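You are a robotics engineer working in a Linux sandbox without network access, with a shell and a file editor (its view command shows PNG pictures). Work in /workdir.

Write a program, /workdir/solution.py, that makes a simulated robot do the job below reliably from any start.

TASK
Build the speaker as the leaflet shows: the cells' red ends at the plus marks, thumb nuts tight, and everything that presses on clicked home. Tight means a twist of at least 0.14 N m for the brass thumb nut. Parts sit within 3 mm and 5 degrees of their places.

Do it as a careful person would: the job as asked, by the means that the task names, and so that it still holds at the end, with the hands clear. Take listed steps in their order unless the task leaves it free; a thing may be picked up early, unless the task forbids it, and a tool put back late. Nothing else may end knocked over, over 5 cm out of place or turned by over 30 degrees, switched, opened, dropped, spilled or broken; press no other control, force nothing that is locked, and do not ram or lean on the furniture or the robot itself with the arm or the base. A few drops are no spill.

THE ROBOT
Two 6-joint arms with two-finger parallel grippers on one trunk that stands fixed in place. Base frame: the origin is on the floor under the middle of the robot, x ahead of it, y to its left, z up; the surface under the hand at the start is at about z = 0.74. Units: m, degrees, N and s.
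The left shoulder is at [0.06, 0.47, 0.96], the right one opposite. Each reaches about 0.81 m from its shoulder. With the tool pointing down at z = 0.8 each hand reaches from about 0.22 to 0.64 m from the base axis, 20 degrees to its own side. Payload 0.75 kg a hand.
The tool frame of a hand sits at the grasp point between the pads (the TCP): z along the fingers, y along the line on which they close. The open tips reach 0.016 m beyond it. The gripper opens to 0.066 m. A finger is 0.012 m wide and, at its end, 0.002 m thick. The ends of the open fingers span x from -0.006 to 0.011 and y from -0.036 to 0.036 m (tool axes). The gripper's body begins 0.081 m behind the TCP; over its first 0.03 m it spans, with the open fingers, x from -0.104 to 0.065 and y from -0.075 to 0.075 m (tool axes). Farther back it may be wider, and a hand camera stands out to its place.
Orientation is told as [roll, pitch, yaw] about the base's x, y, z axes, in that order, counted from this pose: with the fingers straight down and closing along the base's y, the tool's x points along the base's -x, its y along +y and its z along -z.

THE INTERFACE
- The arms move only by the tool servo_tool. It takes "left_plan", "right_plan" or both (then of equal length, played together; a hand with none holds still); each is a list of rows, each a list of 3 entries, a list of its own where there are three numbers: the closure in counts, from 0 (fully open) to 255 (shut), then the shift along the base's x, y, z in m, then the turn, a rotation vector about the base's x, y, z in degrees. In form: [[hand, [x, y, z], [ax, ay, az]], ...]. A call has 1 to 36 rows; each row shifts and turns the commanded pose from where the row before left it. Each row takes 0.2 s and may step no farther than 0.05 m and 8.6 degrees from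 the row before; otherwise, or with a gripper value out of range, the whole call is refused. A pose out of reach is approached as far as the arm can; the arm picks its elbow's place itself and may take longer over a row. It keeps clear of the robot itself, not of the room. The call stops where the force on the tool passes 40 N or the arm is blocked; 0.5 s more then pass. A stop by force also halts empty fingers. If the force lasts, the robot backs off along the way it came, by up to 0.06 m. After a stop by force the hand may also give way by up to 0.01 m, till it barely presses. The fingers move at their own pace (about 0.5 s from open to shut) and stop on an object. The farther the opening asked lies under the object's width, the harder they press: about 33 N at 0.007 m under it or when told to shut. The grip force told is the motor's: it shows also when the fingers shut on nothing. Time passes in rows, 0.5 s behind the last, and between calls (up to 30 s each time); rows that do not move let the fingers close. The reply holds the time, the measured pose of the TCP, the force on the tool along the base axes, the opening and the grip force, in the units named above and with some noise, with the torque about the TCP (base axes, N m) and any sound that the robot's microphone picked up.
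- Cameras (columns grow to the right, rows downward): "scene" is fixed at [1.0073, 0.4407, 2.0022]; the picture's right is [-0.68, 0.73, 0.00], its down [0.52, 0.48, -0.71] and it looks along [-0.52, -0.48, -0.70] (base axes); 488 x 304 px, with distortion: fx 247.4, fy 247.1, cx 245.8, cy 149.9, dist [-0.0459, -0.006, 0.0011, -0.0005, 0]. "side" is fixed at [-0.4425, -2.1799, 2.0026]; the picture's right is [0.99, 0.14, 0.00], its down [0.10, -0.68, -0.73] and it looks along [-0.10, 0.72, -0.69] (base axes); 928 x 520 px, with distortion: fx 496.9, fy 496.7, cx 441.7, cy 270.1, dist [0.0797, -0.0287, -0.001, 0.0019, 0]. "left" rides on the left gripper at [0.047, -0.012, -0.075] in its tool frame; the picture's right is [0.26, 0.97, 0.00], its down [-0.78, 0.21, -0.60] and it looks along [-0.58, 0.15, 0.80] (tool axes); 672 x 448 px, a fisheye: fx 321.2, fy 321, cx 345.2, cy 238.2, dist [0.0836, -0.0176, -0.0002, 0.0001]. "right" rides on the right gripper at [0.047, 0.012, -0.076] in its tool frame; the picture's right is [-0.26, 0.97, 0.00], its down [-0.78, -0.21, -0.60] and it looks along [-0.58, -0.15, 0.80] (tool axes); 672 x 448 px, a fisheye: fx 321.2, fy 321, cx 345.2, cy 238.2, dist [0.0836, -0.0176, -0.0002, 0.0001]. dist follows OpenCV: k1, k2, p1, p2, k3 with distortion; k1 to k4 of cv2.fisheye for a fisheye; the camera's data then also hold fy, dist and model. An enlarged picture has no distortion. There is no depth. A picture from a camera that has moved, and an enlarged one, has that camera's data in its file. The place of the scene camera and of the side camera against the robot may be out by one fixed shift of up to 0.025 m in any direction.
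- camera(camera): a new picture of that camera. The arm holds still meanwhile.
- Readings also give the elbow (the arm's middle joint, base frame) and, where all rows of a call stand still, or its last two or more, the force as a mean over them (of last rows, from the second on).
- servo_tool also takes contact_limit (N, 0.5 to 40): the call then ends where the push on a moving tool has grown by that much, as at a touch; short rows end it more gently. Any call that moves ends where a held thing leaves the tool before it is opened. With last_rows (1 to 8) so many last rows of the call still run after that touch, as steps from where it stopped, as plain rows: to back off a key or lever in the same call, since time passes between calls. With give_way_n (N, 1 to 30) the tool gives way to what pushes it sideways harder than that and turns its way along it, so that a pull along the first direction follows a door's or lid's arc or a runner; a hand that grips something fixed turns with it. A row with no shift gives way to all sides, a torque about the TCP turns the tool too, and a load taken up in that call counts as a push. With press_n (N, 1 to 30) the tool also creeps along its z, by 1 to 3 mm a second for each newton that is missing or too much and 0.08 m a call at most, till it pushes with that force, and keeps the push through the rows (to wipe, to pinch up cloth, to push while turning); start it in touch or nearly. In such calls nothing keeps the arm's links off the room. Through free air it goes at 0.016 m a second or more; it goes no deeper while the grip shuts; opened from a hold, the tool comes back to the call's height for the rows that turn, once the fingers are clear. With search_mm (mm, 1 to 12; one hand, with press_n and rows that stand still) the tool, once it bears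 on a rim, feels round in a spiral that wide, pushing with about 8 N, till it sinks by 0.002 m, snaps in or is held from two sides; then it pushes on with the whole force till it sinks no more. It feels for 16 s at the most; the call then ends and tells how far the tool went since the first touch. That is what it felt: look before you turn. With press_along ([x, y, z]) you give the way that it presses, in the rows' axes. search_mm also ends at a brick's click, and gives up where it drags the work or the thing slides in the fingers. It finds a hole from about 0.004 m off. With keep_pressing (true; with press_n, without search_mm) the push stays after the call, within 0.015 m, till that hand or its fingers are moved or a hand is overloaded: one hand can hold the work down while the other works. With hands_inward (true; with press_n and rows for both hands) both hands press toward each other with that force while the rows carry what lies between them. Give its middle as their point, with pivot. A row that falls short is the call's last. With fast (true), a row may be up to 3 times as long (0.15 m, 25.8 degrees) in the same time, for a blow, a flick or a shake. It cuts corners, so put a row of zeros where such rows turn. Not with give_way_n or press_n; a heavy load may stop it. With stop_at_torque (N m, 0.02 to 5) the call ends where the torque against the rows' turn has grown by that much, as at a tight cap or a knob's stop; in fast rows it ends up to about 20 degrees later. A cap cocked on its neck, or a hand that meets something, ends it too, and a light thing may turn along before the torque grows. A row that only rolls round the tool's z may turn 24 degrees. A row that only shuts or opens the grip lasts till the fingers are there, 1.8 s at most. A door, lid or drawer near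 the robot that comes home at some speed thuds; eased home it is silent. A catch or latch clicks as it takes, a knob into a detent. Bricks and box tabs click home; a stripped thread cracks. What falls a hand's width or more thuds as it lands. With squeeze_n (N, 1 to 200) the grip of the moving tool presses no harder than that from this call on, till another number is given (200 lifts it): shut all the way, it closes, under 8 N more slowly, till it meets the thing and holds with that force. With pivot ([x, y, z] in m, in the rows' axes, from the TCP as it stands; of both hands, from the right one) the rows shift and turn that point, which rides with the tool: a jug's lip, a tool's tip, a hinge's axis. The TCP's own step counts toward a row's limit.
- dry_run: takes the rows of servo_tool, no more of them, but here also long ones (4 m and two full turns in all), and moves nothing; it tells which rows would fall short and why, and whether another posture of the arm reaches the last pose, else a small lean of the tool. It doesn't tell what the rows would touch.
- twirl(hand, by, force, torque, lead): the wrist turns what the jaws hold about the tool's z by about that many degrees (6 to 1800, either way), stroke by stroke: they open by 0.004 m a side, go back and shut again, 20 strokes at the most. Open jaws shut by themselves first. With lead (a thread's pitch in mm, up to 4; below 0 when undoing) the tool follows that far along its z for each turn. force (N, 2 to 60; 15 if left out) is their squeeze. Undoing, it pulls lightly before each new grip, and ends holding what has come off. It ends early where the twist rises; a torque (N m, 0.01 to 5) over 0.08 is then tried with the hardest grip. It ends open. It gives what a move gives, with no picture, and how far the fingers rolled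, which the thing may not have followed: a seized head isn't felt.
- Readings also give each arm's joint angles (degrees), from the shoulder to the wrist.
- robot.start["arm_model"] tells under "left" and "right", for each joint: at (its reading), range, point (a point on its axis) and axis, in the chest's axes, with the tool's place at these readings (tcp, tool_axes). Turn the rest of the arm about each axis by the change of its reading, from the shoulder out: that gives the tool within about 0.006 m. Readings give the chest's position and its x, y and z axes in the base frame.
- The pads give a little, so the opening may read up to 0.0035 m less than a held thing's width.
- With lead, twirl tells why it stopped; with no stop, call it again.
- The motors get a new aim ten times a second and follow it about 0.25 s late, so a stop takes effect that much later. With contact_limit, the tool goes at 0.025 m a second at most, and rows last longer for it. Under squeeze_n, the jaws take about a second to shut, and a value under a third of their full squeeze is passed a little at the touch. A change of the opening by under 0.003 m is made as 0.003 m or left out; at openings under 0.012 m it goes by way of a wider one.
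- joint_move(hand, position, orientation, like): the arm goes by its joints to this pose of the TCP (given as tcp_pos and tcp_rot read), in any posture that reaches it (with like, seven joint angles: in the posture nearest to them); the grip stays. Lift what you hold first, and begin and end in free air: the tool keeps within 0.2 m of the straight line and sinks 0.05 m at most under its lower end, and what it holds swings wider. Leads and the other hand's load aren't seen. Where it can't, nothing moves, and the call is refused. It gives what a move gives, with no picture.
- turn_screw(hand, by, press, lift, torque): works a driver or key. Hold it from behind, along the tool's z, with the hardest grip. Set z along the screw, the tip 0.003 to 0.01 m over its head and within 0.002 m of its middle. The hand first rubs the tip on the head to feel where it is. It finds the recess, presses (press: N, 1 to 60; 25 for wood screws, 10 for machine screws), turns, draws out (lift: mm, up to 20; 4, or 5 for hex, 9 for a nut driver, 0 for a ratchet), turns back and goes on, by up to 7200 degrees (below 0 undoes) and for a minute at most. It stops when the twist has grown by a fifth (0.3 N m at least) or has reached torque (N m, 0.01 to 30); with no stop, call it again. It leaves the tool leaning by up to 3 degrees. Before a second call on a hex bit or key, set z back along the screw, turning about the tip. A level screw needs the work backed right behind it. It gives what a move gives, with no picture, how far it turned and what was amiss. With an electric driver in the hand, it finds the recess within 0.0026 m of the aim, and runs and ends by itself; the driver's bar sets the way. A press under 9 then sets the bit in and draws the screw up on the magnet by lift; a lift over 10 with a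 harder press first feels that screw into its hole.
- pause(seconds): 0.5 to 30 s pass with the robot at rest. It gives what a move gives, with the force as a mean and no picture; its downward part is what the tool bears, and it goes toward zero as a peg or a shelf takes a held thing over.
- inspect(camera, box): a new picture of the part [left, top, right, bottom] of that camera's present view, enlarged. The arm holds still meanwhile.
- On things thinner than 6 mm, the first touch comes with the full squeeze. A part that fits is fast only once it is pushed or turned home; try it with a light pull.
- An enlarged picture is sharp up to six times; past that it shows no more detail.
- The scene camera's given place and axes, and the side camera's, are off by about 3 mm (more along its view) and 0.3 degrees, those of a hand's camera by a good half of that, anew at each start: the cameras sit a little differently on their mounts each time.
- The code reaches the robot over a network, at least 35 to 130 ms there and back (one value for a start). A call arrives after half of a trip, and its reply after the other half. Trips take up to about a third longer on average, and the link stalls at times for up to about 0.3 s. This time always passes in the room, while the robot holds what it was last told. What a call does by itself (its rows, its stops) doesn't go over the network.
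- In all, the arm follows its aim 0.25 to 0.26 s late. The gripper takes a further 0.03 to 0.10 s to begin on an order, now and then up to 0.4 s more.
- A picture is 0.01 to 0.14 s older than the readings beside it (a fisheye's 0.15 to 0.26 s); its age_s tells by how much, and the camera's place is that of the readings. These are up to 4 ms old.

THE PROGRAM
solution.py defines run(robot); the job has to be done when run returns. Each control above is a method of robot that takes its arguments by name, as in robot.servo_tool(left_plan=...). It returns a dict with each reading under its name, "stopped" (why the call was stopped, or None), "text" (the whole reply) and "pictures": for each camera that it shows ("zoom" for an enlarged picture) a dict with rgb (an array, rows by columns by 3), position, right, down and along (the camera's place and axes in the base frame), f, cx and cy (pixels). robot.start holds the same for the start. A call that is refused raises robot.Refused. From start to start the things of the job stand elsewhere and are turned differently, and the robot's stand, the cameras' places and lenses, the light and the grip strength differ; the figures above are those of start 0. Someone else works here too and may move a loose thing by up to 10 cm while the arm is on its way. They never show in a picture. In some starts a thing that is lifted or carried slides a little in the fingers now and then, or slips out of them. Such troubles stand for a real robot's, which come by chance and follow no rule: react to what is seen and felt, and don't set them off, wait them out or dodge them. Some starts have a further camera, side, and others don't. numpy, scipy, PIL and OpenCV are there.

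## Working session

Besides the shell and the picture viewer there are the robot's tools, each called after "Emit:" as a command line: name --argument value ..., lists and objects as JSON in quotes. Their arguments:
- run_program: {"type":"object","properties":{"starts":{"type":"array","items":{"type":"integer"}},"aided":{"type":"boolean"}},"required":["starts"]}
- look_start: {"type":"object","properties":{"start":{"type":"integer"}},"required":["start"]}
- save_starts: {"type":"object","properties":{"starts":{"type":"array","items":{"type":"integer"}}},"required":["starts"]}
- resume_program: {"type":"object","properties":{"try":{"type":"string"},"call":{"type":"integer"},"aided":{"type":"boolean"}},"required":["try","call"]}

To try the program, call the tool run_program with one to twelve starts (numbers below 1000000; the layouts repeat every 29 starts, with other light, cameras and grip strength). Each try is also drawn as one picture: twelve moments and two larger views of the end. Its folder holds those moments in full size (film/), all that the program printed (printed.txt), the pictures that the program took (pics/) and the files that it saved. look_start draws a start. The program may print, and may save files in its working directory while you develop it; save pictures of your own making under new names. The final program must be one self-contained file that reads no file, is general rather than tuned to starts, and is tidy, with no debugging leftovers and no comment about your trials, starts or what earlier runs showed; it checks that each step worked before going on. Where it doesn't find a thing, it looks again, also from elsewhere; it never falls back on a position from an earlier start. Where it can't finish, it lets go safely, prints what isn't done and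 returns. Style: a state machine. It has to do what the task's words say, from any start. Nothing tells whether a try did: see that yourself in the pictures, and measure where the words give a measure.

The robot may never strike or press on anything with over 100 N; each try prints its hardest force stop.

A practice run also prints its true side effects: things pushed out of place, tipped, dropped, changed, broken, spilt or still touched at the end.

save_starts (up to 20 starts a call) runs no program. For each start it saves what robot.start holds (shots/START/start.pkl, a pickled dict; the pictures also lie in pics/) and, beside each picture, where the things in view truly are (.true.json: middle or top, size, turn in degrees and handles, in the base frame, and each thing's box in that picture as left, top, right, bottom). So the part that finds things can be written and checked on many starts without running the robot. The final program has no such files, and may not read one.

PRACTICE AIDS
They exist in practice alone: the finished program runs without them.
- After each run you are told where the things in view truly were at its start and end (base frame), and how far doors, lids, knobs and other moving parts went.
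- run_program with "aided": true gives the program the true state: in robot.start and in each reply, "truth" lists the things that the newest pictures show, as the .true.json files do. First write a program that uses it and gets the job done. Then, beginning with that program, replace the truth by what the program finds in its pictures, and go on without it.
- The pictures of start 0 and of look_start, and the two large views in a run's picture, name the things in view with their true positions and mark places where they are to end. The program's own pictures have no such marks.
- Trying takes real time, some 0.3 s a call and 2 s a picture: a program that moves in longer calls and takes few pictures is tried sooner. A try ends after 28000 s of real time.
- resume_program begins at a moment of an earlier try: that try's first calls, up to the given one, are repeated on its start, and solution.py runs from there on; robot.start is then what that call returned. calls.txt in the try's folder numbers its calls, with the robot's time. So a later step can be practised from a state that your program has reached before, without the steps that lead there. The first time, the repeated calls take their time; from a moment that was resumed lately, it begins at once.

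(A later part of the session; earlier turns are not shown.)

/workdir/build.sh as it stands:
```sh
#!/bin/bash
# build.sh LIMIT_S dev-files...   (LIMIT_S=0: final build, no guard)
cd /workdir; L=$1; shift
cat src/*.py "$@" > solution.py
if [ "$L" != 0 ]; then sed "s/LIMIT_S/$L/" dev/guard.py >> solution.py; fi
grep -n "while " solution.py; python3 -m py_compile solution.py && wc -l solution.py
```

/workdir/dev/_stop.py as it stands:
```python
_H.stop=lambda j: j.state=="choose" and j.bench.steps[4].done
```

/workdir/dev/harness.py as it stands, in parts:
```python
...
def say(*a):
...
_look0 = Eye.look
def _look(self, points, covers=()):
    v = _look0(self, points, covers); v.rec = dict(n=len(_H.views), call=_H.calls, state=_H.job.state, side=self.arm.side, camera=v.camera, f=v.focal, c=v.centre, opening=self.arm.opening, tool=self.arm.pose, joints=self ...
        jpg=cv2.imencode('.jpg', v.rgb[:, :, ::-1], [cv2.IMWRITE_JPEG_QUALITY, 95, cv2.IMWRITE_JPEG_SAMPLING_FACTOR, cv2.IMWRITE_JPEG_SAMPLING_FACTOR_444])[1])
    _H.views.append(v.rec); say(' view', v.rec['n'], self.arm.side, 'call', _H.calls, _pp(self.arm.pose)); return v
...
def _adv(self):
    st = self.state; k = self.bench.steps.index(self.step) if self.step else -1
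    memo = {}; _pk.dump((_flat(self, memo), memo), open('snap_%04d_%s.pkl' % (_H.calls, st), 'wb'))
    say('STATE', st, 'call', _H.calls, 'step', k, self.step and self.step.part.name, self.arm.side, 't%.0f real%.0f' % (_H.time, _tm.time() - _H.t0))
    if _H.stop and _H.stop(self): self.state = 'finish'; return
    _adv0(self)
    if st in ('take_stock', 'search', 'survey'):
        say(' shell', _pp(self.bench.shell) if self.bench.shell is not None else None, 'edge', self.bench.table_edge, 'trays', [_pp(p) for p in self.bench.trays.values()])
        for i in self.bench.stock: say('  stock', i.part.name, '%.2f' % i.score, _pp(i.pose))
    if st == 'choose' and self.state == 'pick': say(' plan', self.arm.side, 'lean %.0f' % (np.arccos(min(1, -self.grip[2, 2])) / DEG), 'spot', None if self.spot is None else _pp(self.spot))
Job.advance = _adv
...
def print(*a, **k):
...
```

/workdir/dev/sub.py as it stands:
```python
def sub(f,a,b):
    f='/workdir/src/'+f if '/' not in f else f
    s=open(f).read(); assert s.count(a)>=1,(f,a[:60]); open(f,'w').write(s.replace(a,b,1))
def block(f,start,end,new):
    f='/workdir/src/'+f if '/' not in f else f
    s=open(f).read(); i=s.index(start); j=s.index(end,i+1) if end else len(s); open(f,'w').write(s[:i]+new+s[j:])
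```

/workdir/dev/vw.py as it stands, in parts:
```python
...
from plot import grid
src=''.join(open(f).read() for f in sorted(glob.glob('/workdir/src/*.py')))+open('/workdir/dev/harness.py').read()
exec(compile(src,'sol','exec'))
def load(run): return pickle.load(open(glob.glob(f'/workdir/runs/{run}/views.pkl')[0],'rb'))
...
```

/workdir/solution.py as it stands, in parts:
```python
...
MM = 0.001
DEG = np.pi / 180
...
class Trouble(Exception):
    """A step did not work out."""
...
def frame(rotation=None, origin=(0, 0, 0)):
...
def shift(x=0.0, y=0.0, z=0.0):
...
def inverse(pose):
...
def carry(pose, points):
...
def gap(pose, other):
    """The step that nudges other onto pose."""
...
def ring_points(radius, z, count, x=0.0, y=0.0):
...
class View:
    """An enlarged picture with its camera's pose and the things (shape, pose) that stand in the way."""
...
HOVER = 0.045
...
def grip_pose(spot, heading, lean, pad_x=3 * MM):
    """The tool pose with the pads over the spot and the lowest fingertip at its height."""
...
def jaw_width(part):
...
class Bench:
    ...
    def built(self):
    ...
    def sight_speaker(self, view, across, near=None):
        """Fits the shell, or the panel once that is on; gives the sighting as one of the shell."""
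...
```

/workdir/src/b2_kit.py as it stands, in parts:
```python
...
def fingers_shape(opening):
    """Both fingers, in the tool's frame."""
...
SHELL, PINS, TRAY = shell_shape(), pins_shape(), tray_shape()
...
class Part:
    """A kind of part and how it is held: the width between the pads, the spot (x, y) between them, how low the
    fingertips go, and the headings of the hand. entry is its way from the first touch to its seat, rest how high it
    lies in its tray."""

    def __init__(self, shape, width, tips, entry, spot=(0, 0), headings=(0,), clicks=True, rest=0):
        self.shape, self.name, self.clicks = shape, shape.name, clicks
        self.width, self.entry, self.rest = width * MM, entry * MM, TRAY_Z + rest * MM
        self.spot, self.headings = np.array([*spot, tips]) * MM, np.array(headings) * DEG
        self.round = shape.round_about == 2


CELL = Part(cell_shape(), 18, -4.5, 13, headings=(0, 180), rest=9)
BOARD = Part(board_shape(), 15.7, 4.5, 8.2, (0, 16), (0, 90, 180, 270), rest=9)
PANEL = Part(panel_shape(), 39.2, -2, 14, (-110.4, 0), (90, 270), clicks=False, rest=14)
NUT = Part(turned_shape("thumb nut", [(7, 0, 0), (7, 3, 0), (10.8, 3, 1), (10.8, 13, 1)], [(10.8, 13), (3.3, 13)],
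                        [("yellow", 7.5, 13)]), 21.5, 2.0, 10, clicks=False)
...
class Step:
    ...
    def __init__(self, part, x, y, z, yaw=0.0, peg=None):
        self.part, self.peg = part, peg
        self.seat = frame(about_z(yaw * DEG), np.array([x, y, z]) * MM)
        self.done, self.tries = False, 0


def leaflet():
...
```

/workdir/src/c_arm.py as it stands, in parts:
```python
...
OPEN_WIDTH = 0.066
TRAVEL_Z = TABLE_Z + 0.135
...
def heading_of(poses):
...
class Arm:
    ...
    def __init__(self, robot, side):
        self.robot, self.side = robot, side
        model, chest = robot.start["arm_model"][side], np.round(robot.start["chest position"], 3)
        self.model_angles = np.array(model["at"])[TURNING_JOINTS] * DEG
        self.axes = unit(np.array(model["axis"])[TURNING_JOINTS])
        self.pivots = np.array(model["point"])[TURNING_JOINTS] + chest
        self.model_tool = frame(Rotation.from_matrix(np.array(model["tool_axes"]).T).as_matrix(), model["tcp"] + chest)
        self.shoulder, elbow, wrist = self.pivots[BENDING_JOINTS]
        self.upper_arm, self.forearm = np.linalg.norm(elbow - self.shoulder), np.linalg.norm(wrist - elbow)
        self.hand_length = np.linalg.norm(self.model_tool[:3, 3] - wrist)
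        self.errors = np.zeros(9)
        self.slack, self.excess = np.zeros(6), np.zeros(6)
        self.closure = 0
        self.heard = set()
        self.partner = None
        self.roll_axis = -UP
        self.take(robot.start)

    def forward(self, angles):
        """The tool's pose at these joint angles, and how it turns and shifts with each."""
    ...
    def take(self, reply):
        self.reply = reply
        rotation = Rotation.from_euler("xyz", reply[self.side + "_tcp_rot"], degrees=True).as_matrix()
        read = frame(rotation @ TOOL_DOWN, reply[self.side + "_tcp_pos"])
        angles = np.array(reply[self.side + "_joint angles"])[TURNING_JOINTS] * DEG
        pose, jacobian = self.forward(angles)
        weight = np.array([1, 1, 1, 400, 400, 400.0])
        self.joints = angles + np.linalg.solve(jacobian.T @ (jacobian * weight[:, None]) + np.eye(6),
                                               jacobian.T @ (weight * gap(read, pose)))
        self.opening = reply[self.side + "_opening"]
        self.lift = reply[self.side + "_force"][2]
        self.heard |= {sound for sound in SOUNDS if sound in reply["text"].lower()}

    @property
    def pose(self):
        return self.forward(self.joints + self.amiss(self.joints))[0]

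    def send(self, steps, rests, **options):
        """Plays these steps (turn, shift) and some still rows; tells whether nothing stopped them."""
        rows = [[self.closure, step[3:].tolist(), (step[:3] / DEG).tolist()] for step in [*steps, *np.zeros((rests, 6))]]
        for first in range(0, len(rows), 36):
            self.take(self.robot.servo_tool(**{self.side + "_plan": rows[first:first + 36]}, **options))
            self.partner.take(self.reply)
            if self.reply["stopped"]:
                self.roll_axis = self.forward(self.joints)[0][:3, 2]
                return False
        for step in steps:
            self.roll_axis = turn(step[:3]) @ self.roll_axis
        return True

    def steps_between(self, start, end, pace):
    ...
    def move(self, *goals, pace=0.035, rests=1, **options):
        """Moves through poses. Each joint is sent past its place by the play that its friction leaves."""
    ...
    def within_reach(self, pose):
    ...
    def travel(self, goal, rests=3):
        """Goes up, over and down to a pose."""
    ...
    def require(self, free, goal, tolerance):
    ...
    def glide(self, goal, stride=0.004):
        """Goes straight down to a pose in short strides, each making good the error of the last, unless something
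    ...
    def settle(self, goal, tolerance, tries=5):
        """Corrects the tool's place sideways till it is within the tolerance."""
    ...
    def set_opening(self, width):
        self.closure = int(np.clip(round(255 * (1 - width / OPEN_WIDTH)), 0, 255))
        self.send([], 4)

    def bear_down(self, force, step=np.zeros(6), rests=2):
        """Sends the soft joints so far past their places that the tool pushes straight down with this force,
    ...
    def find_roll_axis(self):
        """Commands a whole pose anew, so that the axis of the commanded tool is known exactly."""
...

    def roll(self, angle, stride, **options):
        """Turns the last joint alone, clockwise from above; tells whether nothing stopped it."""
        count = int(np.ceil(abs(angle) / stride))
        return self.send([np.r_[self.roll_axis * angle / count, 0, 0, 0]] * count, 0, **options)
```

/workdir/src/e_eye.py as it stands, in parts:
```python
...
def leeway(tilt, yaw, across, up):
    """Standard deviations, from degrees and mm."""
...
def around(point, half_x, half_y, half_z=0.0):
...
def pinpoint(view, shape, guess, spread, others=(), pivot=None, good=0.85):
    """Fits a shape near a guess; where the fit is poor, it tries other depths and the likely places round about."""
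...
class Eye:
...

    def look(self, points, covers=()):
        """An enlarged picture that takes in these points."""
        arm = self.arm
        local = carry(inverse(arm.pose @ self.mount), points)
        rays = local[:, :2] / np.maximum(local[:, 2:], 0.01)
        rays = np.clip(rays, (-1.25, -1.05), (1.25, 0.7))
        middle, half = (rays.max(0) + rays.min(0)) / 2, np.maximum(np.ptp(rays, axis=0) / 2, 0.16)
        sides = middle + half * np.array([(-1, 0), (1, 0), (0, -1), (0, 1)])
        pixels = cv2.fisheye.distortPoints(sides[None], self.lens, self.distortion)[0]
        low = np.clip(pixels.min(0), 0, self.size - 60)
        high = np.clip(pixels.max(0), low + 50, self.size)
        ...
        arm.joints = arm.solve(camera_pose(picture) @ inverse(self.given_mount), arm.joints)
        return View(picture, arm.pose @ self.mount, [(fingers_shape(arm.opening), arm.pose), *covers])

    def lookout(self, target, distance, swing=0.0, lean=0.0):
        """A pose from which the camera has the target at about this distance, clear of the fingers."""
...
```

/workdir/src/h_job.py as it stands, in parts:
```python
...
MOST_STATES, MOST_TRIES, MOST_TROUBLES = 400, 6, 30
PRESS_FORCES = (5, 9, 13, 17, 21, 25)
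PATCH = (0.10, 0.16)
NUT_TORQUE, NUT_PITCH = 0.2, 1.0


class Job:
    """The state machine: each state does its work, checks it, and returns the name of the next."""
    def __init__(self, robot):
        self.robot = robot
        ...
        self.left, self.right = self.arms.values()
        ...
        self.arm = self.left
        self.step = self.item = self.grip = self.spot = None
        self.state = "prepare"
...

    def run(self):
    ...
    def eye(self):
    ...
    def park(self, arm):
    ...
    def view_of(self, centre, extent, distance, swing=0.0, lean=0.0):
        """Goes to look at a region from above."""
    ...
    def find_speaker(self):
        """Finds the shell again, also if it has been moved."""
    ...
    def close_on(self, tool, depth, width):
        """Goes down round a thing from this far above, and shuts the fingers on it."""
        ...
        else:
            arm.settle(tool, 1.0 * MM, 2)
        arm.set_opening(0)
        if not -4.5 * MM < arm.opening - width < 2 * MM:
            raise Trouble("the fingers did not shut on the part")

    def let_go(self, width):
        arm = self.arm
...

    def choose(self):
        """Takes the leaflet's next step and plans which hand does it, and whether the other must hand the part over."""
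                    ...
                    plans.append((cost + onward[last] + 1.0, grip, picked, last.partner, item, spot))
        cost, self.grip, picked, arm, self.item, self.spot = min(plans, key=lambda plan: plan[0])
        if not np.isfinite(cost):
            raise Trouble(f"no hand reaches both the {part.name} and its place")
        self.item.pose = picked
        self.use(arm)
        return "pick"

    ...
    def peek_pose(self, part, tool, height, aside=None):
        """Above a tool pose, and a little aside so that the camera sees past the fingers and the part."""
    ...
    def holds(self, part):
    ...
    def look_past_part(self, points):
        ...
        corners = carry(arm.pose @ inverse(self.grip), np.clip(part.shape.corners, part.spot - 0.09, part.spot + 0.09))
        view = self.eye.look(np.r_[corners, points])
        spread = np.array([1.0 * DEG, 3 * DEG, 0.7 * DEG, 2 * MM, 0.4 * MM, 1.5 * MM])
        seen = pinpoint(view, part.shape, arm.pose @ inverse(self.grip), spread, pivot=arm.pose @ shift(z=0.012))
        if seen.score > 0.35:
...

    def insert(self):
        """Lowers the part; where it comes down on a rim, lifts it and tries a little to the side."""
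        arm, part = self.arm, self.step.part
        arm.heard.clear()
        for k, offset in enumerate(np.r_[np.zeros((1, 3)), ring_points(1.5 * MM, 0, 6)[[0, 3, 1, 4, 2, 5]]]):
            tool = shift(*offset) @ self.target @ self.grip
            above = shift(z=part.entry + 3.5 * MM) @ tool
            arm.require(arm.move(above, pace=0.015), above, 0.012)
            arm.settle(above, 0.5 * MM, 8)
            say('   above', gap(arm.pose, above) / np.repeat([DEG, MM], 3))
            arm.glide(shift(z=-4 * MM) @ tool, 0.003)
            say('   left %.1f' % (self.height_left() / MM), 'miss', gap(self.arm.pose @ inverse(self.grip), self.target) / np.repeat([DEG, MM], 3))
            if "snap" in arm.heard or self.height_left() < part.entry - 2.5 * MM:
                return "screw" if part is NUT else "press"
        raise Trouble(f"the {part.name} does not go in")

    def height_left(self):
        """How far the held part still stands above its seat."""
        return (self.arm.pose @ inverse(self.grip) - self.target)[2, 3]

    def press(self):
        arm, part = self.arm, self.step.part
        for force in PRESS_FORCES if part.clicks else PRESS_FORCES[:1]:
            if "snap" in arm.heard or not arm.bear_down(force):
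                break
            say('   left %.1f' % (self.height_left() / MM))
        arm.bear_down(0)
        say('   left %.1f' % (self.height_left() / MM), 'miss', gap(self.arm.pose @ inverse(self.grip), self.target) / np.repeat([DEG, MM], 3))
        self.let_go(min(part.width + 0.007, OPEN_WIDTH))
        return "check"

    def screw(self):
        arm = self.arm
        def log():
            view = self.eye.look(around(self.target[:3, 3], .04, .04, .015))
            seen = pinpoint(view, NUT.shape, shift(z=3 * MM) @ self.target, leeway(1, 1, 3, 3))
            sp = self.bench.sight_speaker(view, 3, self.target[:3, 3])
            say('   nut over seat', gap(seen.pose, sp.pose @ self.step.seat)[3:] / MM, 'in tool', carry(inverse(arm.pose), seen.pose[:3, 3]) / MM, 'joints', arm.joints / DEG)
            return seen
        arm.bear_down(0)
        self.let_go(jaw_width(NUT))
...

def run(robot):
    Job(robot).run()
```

View /tmp/a.png

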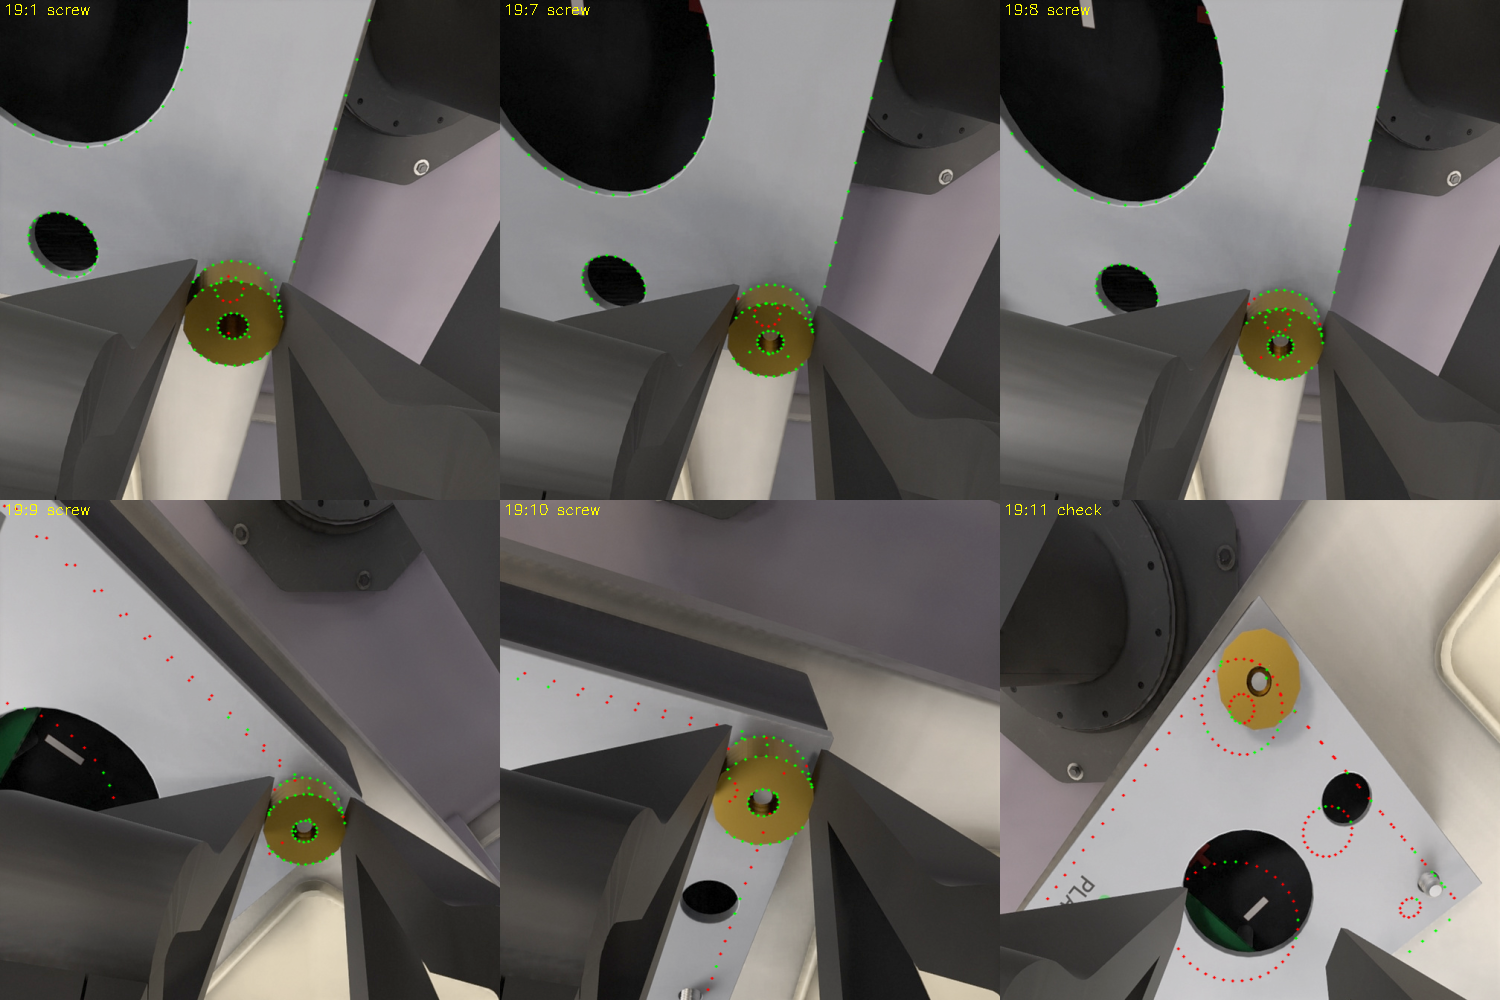

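```bash
cd /workdir; python3 - <<'E'
import sys; sys.path.insert(0,'dev')
from sub import *
sub('c_arm.py','''        self.lift = reply[self.side + "_force"][2]
''','''        self.lift = reply[self.side + "_force"][2]
        self.torque = -pose[:3, 2] @ reply[self.side + "_torque"]
''')
sub('c_arm.py','''        self.partner = None
''','''        self.partner = self.load = None
''')
block('c_arm.py','    def roll(self',None,'''    @property
    def twist(self):
        """How far the last joint has turned the hand, counter-clockwise from above."""
        return np.sign(self.axes[5, 2]) * self.joints[5]

    def roll(self, angle, stride=23 * DEG, rests=0, **options):
        """Turns the last joint alone, clockwise from above; tells whether nothing stopped it."""
        count = int(abs(angle) / stride) + 1
        return self.send([np.r_[self.roll_axis * angle / count, 0, 0, 0]] * count, rests, **options)
''')
sub('c_arm.py','''        self.send([], 4)
''','''        self.send([], 3)
''')
sub('b2_kit.py','''        self.done, self.tries = False, 0''','''        self.done, self.fast, self.tries = False, part is PANEL, 0''')
sub('e_eye.py','''    def look(self, points, covers=()):
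        """An enlarged picture that takes in these points."""''','''    def look(self, points):
        """An enlarged picture that takes in these points."""''')
sub('e_eye.py','''        return View(picture, arm.pose @ self.mount, [(fingers_shape(arm.opening), arm.pose), *covers])''',
'''        held = [(arm.load.shape, arm.pose @ inverse(arm.grip))] if arm.load else []
        return View(picture, arm.pose @ self.mount, [(fingers_shape(arm.opening), arm.pose), *held])''')
sub('c_arm.py','self.partner = self.load = None','self.partner = self.load = self.grip = None')
s=open('src/h_job.py').read()
s=s.replace("self.step = self.item = self.grip = self.spot = None","self.step = self.item = self.spot = self.target = None")
s=s.replace("cost, self.grip, picked, arm, self.item, self.spot = min(plans, key=lambda plan: plan[0])","cost, grip, picked, arm, self.item, self.spot = min(plans, key=lambda plan: plan[0])")
s=s.replace("        self.item.pose = picked\n","        self.item.pose, arm.grip = picked, grip\n")
s=s.replace("(self.arm.pose @ inverse(self.grip)","(self.arm.pose @ inverse(self.arm.grip)").replace("self.grip","arm.grip")
s=s.replace('''NUT_TORQUE, NUT_PITCH = 0.2, 1.0
''','''PUSH_FORCES = (12, 18, 23, 27, 30, 33)
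MOST_STROKES, WRIST_SWING = 12, 160 * DEG
NUT_TWIST, WRIST_FRICTION = 0.14, 0.05
''')
open('src/h_job.py','w').write(s)
sub('h_job.py','''        arm.grip = arm.grip @ shift(y=carry(inverse(arm.grip), part.spot)[1])
''','''        arm.grip, arm.load = arm.grip @ shift(y=carry(inverse(arm.grip), part.spot)[1]), part
''')
sub('h_job.py','''        view = self.eye.look(np.r_[corners, points])
''','''        view = self.eye.look(np.r_[corners, points])
        view.covers.pop()
''')
block('h_job.py','    def let_go(self, width):','    def choose(self):','''    def let_go(self, width, part=None):
        """Opens the fingers and lifts them, to where the camera has the part in view."""
        arm = self.arm
        arm.set_opening(width)
        arm.load = None
        above = self.peek_pose(part, arm.pose, HOVER) if part else arm.within_reach(shift(z=HOVER) @ arm.pose)
        arm.require(arm.move(shift(z=0.022) @ arm.pose, above, pace=0.015, rests=3 * bool(part)), above, np.inf)

''')
block('h_job.py','    def insert(self):','def run(robot):','''    def insert(self):
        """Lowers the part; where it comes down on a rim, lifts it and tries a little to the side."""
        arm, part = self.arm, self.step.part
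        arm.heard.clear()
        for offset in np.r_[np.zeros((1, 3)), ring_points(1.5 * MM, 0, 6)[[0, 3, 1, 4, 2, 5]]]:
            tool = shift(*offset) @ self.target @ arm.grip
            above = shift(z=part.entry + 3.5 * MM) @ tool
            arm.require(arm.move(above, pace=0.015), above, 0.012)
            arm.settle(above, 0.5 * MM, 8)
            say('   above', gap(arm.pose, above) / np.repeat([DEG, MM], 3))
            arm.glide(shift(z=-4 * MM) @ tool, 0.003)
            say('   left %.1f' % (self.height_left() / MM), 'miss', gap(arm.pose @ inverse(arm.grip), self.target) / np.repeat([DEG, MM], 3))
            if "snap" in arm.heard or self.height_left() < part.entry - 2.5 * MM or not self.holds(part):
                return "press"
        raise Trouble(f"the {part.name} does not go in")

    def height_left(self):
        """How far the held part still stands above its seat."""
        return (self.arm.pose @ inverse(self.arm.grip) - self.target)[2, 3]

    def press_till_click(self, forces):
        arm = self.arm
        for force in forces:
            if "snap" in arm.heard or not arm.bear_down(force):
                break
            say('   left %.1f' % (self.height_left() / MM))
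        arm.bear_down(0)
        self.step.fast |= self.step.part.clicks and "snap" in arm.heard

    def press(self):
        part = self.step.part
        self.press_till_click(PRESS_FORCES if part.clicks else PRESS_FORCES[:1])
        self.let_go(min(part.width + 0.009, OPEN_WIDTH), part)
        return "check"

    def sight_seated(self, across):
        """Looks at the step's seat; gives the sighting of the part there, and how far it lies off the seat."""
        bench, step, part = self.bench, self.step, self.step.part
        seat = bench.shell @ step.seat
        centre = carry(seat, part.shape.middle)
        view = self.eye.look(around(centre, *np.ptp(carry(seat, part.shape.corners), axis=0) / 2 + (0.035, 0.035, 0)))
        view.covers.append((part.shape, seat))
        speaker = bench.sight_speaker(view, across, centre)
        if speaker.score > 0.5:
            bench.shell = speaker.pose
        view.covers.pop()
        seat = bench.shell @ step.seat
        seen = pinpoint(view, part.shape, seat, leeway(2, 2, 1.5, 3), bench.built())
        say('   off seat', gap(seen.pose, seat) / np.repeat([DEG, MM], 3))
        return seen, gap(seen.pose, seat)

    def check(self):
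        """Makes sure that the part sits in its place and is fast."""
        bench, step, part = self.bench, self.step, self.step.part
        if part is PANEL:
            self.view_of(carry(bench.shell, SHELL.middle), (0.01, 0.01), 0.27)
        seen, off = self.sight_seated(3)
        if step.fast:
            step.done = True
            return "choose"
        if seen.score < 0.4:
            raise Trouble(f"the {part.name} is not in its place")
        self.target = seen.pose
        return "screw" if part is NUT else "push"

    def push(self):
        """Presses a part that has not clicked once more, with the fingertips on its top."""
        arm, step, part = self.arm, self.step, self.step.part
        step.tries += 1
        if step.tries > MOST_TRIES:
            return "finish"
        top = carry(self.target, (*part.spot[:2], part.top))
        tool = grip_pose(top, heading_of(arm.pose), np.arccos(min(-arm.pose[2, 2], 1.0)))
        arm.set_opening(part.width - 6 * MM)
        above = shift(z=8 * MM) @ tool
        arm.require(arm.move(above, pace=0.015), above, 0.012)
        arm.settle(above, 0.8 * MM)
        arm.heard.clear()
        arm.glide(shift(z=-4 * MM) @ tool, 0.003)
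        self.press_till_click(PUSH_FORCES)
        arm.move(shift(z=8 * MM) @ arm.pose, rests=0)
        self.let_go(jaw_width(part), part)
        return "check"

    def screw(self):
        """Turns the nut down, stroke by stroke, till it feels tight."""
        arm, step = self.arm, self.step
        step.tries += 1
        if step.tries > MOST_TRIES:
            return "finish"
        arm.find_roll_axis()
        for stroke in range(MOST_STROKES):
            arm.set_opening(jaw_width(NUT))
            arm.require(arm.roll(arm.twist - WRIST_SWING, rests=2), arm.pose, np.inf)
            seen, off = self.sight_seated(3)
            if seen.score < 0.4:
                raise Trouble("the thumb nut does not show on its stud")
            tool = grip_pose(carry(seen.pose, NUT.spot + (0, 0, 1 * MM)), heading_of(arm.pose), 0.0, 0.7 * MM)
            astray = (arm.pose - tool)[:3, 3]
            say('   astray', astray / MM)
            if np.hypot(*astray[:2]) > 1.6 * MM or not -1.3 * MM < astray[2] < 2.2 * MM:
                self.close_on(tool, 4 * MM if stroke else 13 * MM, NUT.width)
            else:
                self.shut_on(NUT.width)
            if not arm.roll(arm.twist + WRIST_SWING, (23 if off[5] > 1.5 * MM else 12) * DEG, stop_at_torque=0.12):
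                step.fast = off[5] < 2.2 * MM and self.feels_tight()
                break
        self.let_go(jaw_width(NUT), NUT)
        return "check"

    def feels_tight(self):
        """Twists on a little at a time; tells whether the nut bore well more than the twist asked for."""
        arm, torques = self.arm, [0.0, 0.0]
        for _ in range(7):
            if arm.twist < -170 * DEG or not self.holds(NUT) or torques[-2] > 1.4 * NUT_TWIST:
                break
            arm.roll(2.5 * DEG, rests=3)
            torques = sorted([*torques, arm.torque - WRIST_FRICTION])
        say('   torques', np.array(torques))
        return torques[-2] > 1.15 * NUT_TWIST

    # ------------------------------------------------------------ when things go wrong, and the end

    def recover(self):
        """Gets the hand clear, finds the speaker again and goes on from there."""
        arm, bench = self.arm, self.bench
        if arm.load and not self.holds(arm.load):
            self.item.pose = frame(self.item.pose[:3, :3], (*arm.pose[:2, 3], arm.load.rest))
            arm.load = None
        if not arm.load:
            arm.set_opening(min(max(arm.opening + 0.006 * (arm.closure == 255), 0.012), OPEN_WIDTH))
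        arm.move(arm.within_reach(shift(z=np.clip(TRAVEL_Z - arm.pose[2, 3], 0, HOVER)) @ arm.pose), pace=0.015)
        if bench.table_edge is None:
            return "take_stock" if bench.trays else "survey"
        self.find_speaker()
        if self.step is None:
            return "shift_shell"
        if not arm.load:
            return "choose"
        self.step.tries += 1
        return "finish" if self.step.tries > MOST_TRIES else "place" if self.spot is None else "set_down"

    def finish(self):
        """Puts down what a hand still holds, takes the hands away, and tells how far the job got."""
        arm = self.arm
        try:
            if arm.load and self.holds(arm.load):
                tool = self.item.pose @ arm.grip
                arm.travel(arm.within_reach(shift(z=0.02) @ tool))
                arm.glide(tool)
                arm.bear_down(0)
                self.let_go(jaw_width(arm.load))
            for arm in (arm, arm.partner):
                self.park(arm)
        except (Trouble, self.robot.Refused) as trouble:
            print(f"finish: {trouble}")
        missing = [step.part.name for step in self.bench.steps if not step.done]
        print("Not done: " + ", ".join(missing) if missing else "The speaker is built.")


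''')
sub('h_job.py','''        arm.set_opening(0)
        if not -4.5 * MM < arm.opening - width < 2 * MM:
            raise Trouble("the fingers did not shut on the part")
''','''        self.shut_on(width)

    def shut_on(self, width):
        self.arm.set_opening(0)
        if not -4.5 * MM < self.arm.opening - width < 2 * MM:
            raise Trouble("the fingers did not shut on the part")
''')
sub('b2_kit.py','''        self.round = shape.round_about == 2
''','''        self.round = shape.round_about == 2
        self.top = shape.corners[:, 2].max() if top is None else top * MM
''')
sub('b2_kit.py','clicks=True, rest=0):','clicks=True, rest=0, top=None):')
sub('b2_kit.py','headings=(0, 180), rest=9)','headings=(0, 180), rest=9, top=6.7)')
sub('b2_kit.py','(0, 90, 180, 270), rest=9)','(0, 90, 180, 270), rest=9, top=13.2)')
sub('b2_kit.py','''lies in its tray."""''','''lies in its tray, top where the fingertips can press on it."""''')
sub('dev/harness.py','''def _look(self, points, covers=()):
    v = _look0(self, points, covers)''','''def _look(self, points):
    v = _look0(self, points)''')
sub('dev/harness.py','-self.grip[2, 2]','-self.arm.grip[2, 2]')
E
cat > dev/_patch.py <<'E'

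def patch_job(job):
    for s,n in zip(job.bench.steps,leaflet()):
        s.seat=n.seat
        if not hasattr(s,'fast'): s.fast=n.fast
    for a in job.arms.values():
        if not hasattr(a,'roll_axis'): a.roll_axis=a.forward(a.joints)[0][:3,2]
        if not hasattr(a,'load'): a.load=a.grip=None
    if hasattr(job,'grip'):
        job.arm.grip=job.grip; job.arm.load=job.step.part; del job.grip
        if job.state=='screw': job.state='press'
_screw0=Job.screw
def _screw(self):
    if self.bench.steps.index(self.step) in (5,7): self.step.fast=True; self.step.done=True; return 'choose'
    return _screw0(self)
Job.screw=_screw
E
echo '_H.stop=lambda j: j.troubles>5' > dev/_stop.py; grep -n "self.grip\|inverse(arm.grip)" src/h_job.py | head -30; ./build.sh 2400 dev/harness.py dev/_stop.py dev/_res.py dev/_patch.py; python3 -m pyflakes solution.py 2>/dev/null | head
```

```text
305:        arm.grip, arm.load = arm.grip @ shift(y=carry(inverse(arm.grip), part.spot)[1]), part
328:        corners = carry(arm.pose @ inverse(arm.grip), np.clip(part.shape.corners, part.spot - 0.09, part.spot + 0.09))
332:        seen = pinpoint(view, part.shape, arm.pose @ inverse(arm.grip), spread, pivot=arm.pose @ shift(z=0.012))
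335:        view.covers.append((part.shape, arm.pose @ inverse(arm.grip)))
351:        self.item.pose = frame(target[:3, :3], (*(arm.pose @ inverse(arm.grip))[:2, 3], self.spot[2, 3]))
390:            say('   left %.1f' % (self.height_left() / MM), 'miss', gap(arm.pose @ inverse(arm.grip), self.target) / np.repeat([DEG, MM], 3))
1967 solution.py
```

```bash
cd /workdir; python3 - <<'E'
import sys; sys.path.insert(0,'dev')
from sub import *
sub('h_job.py',"self.view_of(carry(bench.shell, SHELL.middle), (0.01, 0.01), 0.27)","self.arm.travel(self.eye.lookout(carry(bench.shell, SHELL.middle), 0.27))")
E
./build.sh 2400 dev/harness.py dev/_stop.py dev/_res.py dev/_patch.py
```

```text
1967 solution.py
```

Emit:
resume_program --try "026_start19" --call 289

```text
start 19: the program ran to its end; ended at 1013 s after 439 calls; force stops 5, the hardest at 41 N; side effects: none; picture: runs/028_start19/film.png
truly, at the start (base frame, m): speaker shell middle [0.473, -0.011, 0.77], turned -86.0 degrees; amplifier board middle [0.305, 0.396, 0.77], turned -48.0 degrees; speaker front panel middle [0.499, 0.328, 0.76], turned -84.0 degrees; speaker driver middle [0.542, -0.258, 0.763], turned -89.0 degrees; speaker driver middle [0.543, -0.378, 0.763], turned -89.0 degrees; lithium cell middle [0.429, 0.251, 0.753], turned -84.0 degrees; lithium cell middle [0.381, 0.246, 0.753], turned -84.0 degrees; brass thumb nut middle [0.309, 0.336, 0.75], turned 96.0 degrees; brass thumb nut middle [0.315, 0.278, 0.75], turned 96.0 degrees; brass thumb nut middle [0.321, 0.221, 0.75], turned 96.0 degrees; round grille middle [0.457, -0.259, 0.752], turned 91.0 degrees; tweeter middle [0.399, -0.224, 0.755], turned 97.0 degrees; round grille middle [0.458, -0.379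, 0.752], turned 91.0 degrees; tweeter middle [0.391, -0.39, 0.755], turned 91.0 degrees; volume knob middle [0.391, -0.32, 0.753], turned 91.0 degrees; green button cap middle [0.338, -0.376, 0.751], turned 91.0 degrees
truly, at the end (base frame, m): speaker shell middle [0.283, -0.004, 0.77], turned -95.0 degrees; amplifier board middle [0.283, -0.003, 0.784], turned -95.0 degrees; speaker front panel middle [0.283, -0.003, 0.788], turned -95.0 degrees; speaker driver middle [0.289, 0.066, 0.781], turned -42.0 degrees; speaker driver middle [0.543, -0.378, 0.763], turned -89.0 degrees; lithium cell middle [0.265, -0.002, 0.759], turned -95.0 degrees; brass thumb nut middle [0.314, -0.124, 0.802], turned 47.0 degrees; brass thumb nut middle [0.232, -0.117, 0.796], turned 106.0 degrees; brass thumb nut middle [0.333, 0.11, 0.802], turned 81.0 degrees; brass thumb nut middle [0.251, 0.116, 0.796], turned 57.0 degrees; round grille middle [0.457, -0.259, 0.752], turned 91.0 degrees; tweeter middle [0.399, -0.224, 0.755], turned 97.0 degrees; round grille middle [0.458, -0.379, 0.752], turned 91.0 degrees; tweeter middle [0.391, -0.39, 0.755], turned 91.0 degrees; volume knob middle [0.391, -0.32, 0.753], turned 91.0 degrees; green button cap middle [0.338, -0.376, 0.751], turned 91.0 degrees
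Not done: driver, driver, grille, grille, tweeter, tweeter, volume knob, green cap, white cap, orange cap
calls 728 pics 53 sim 1013 real 913
```

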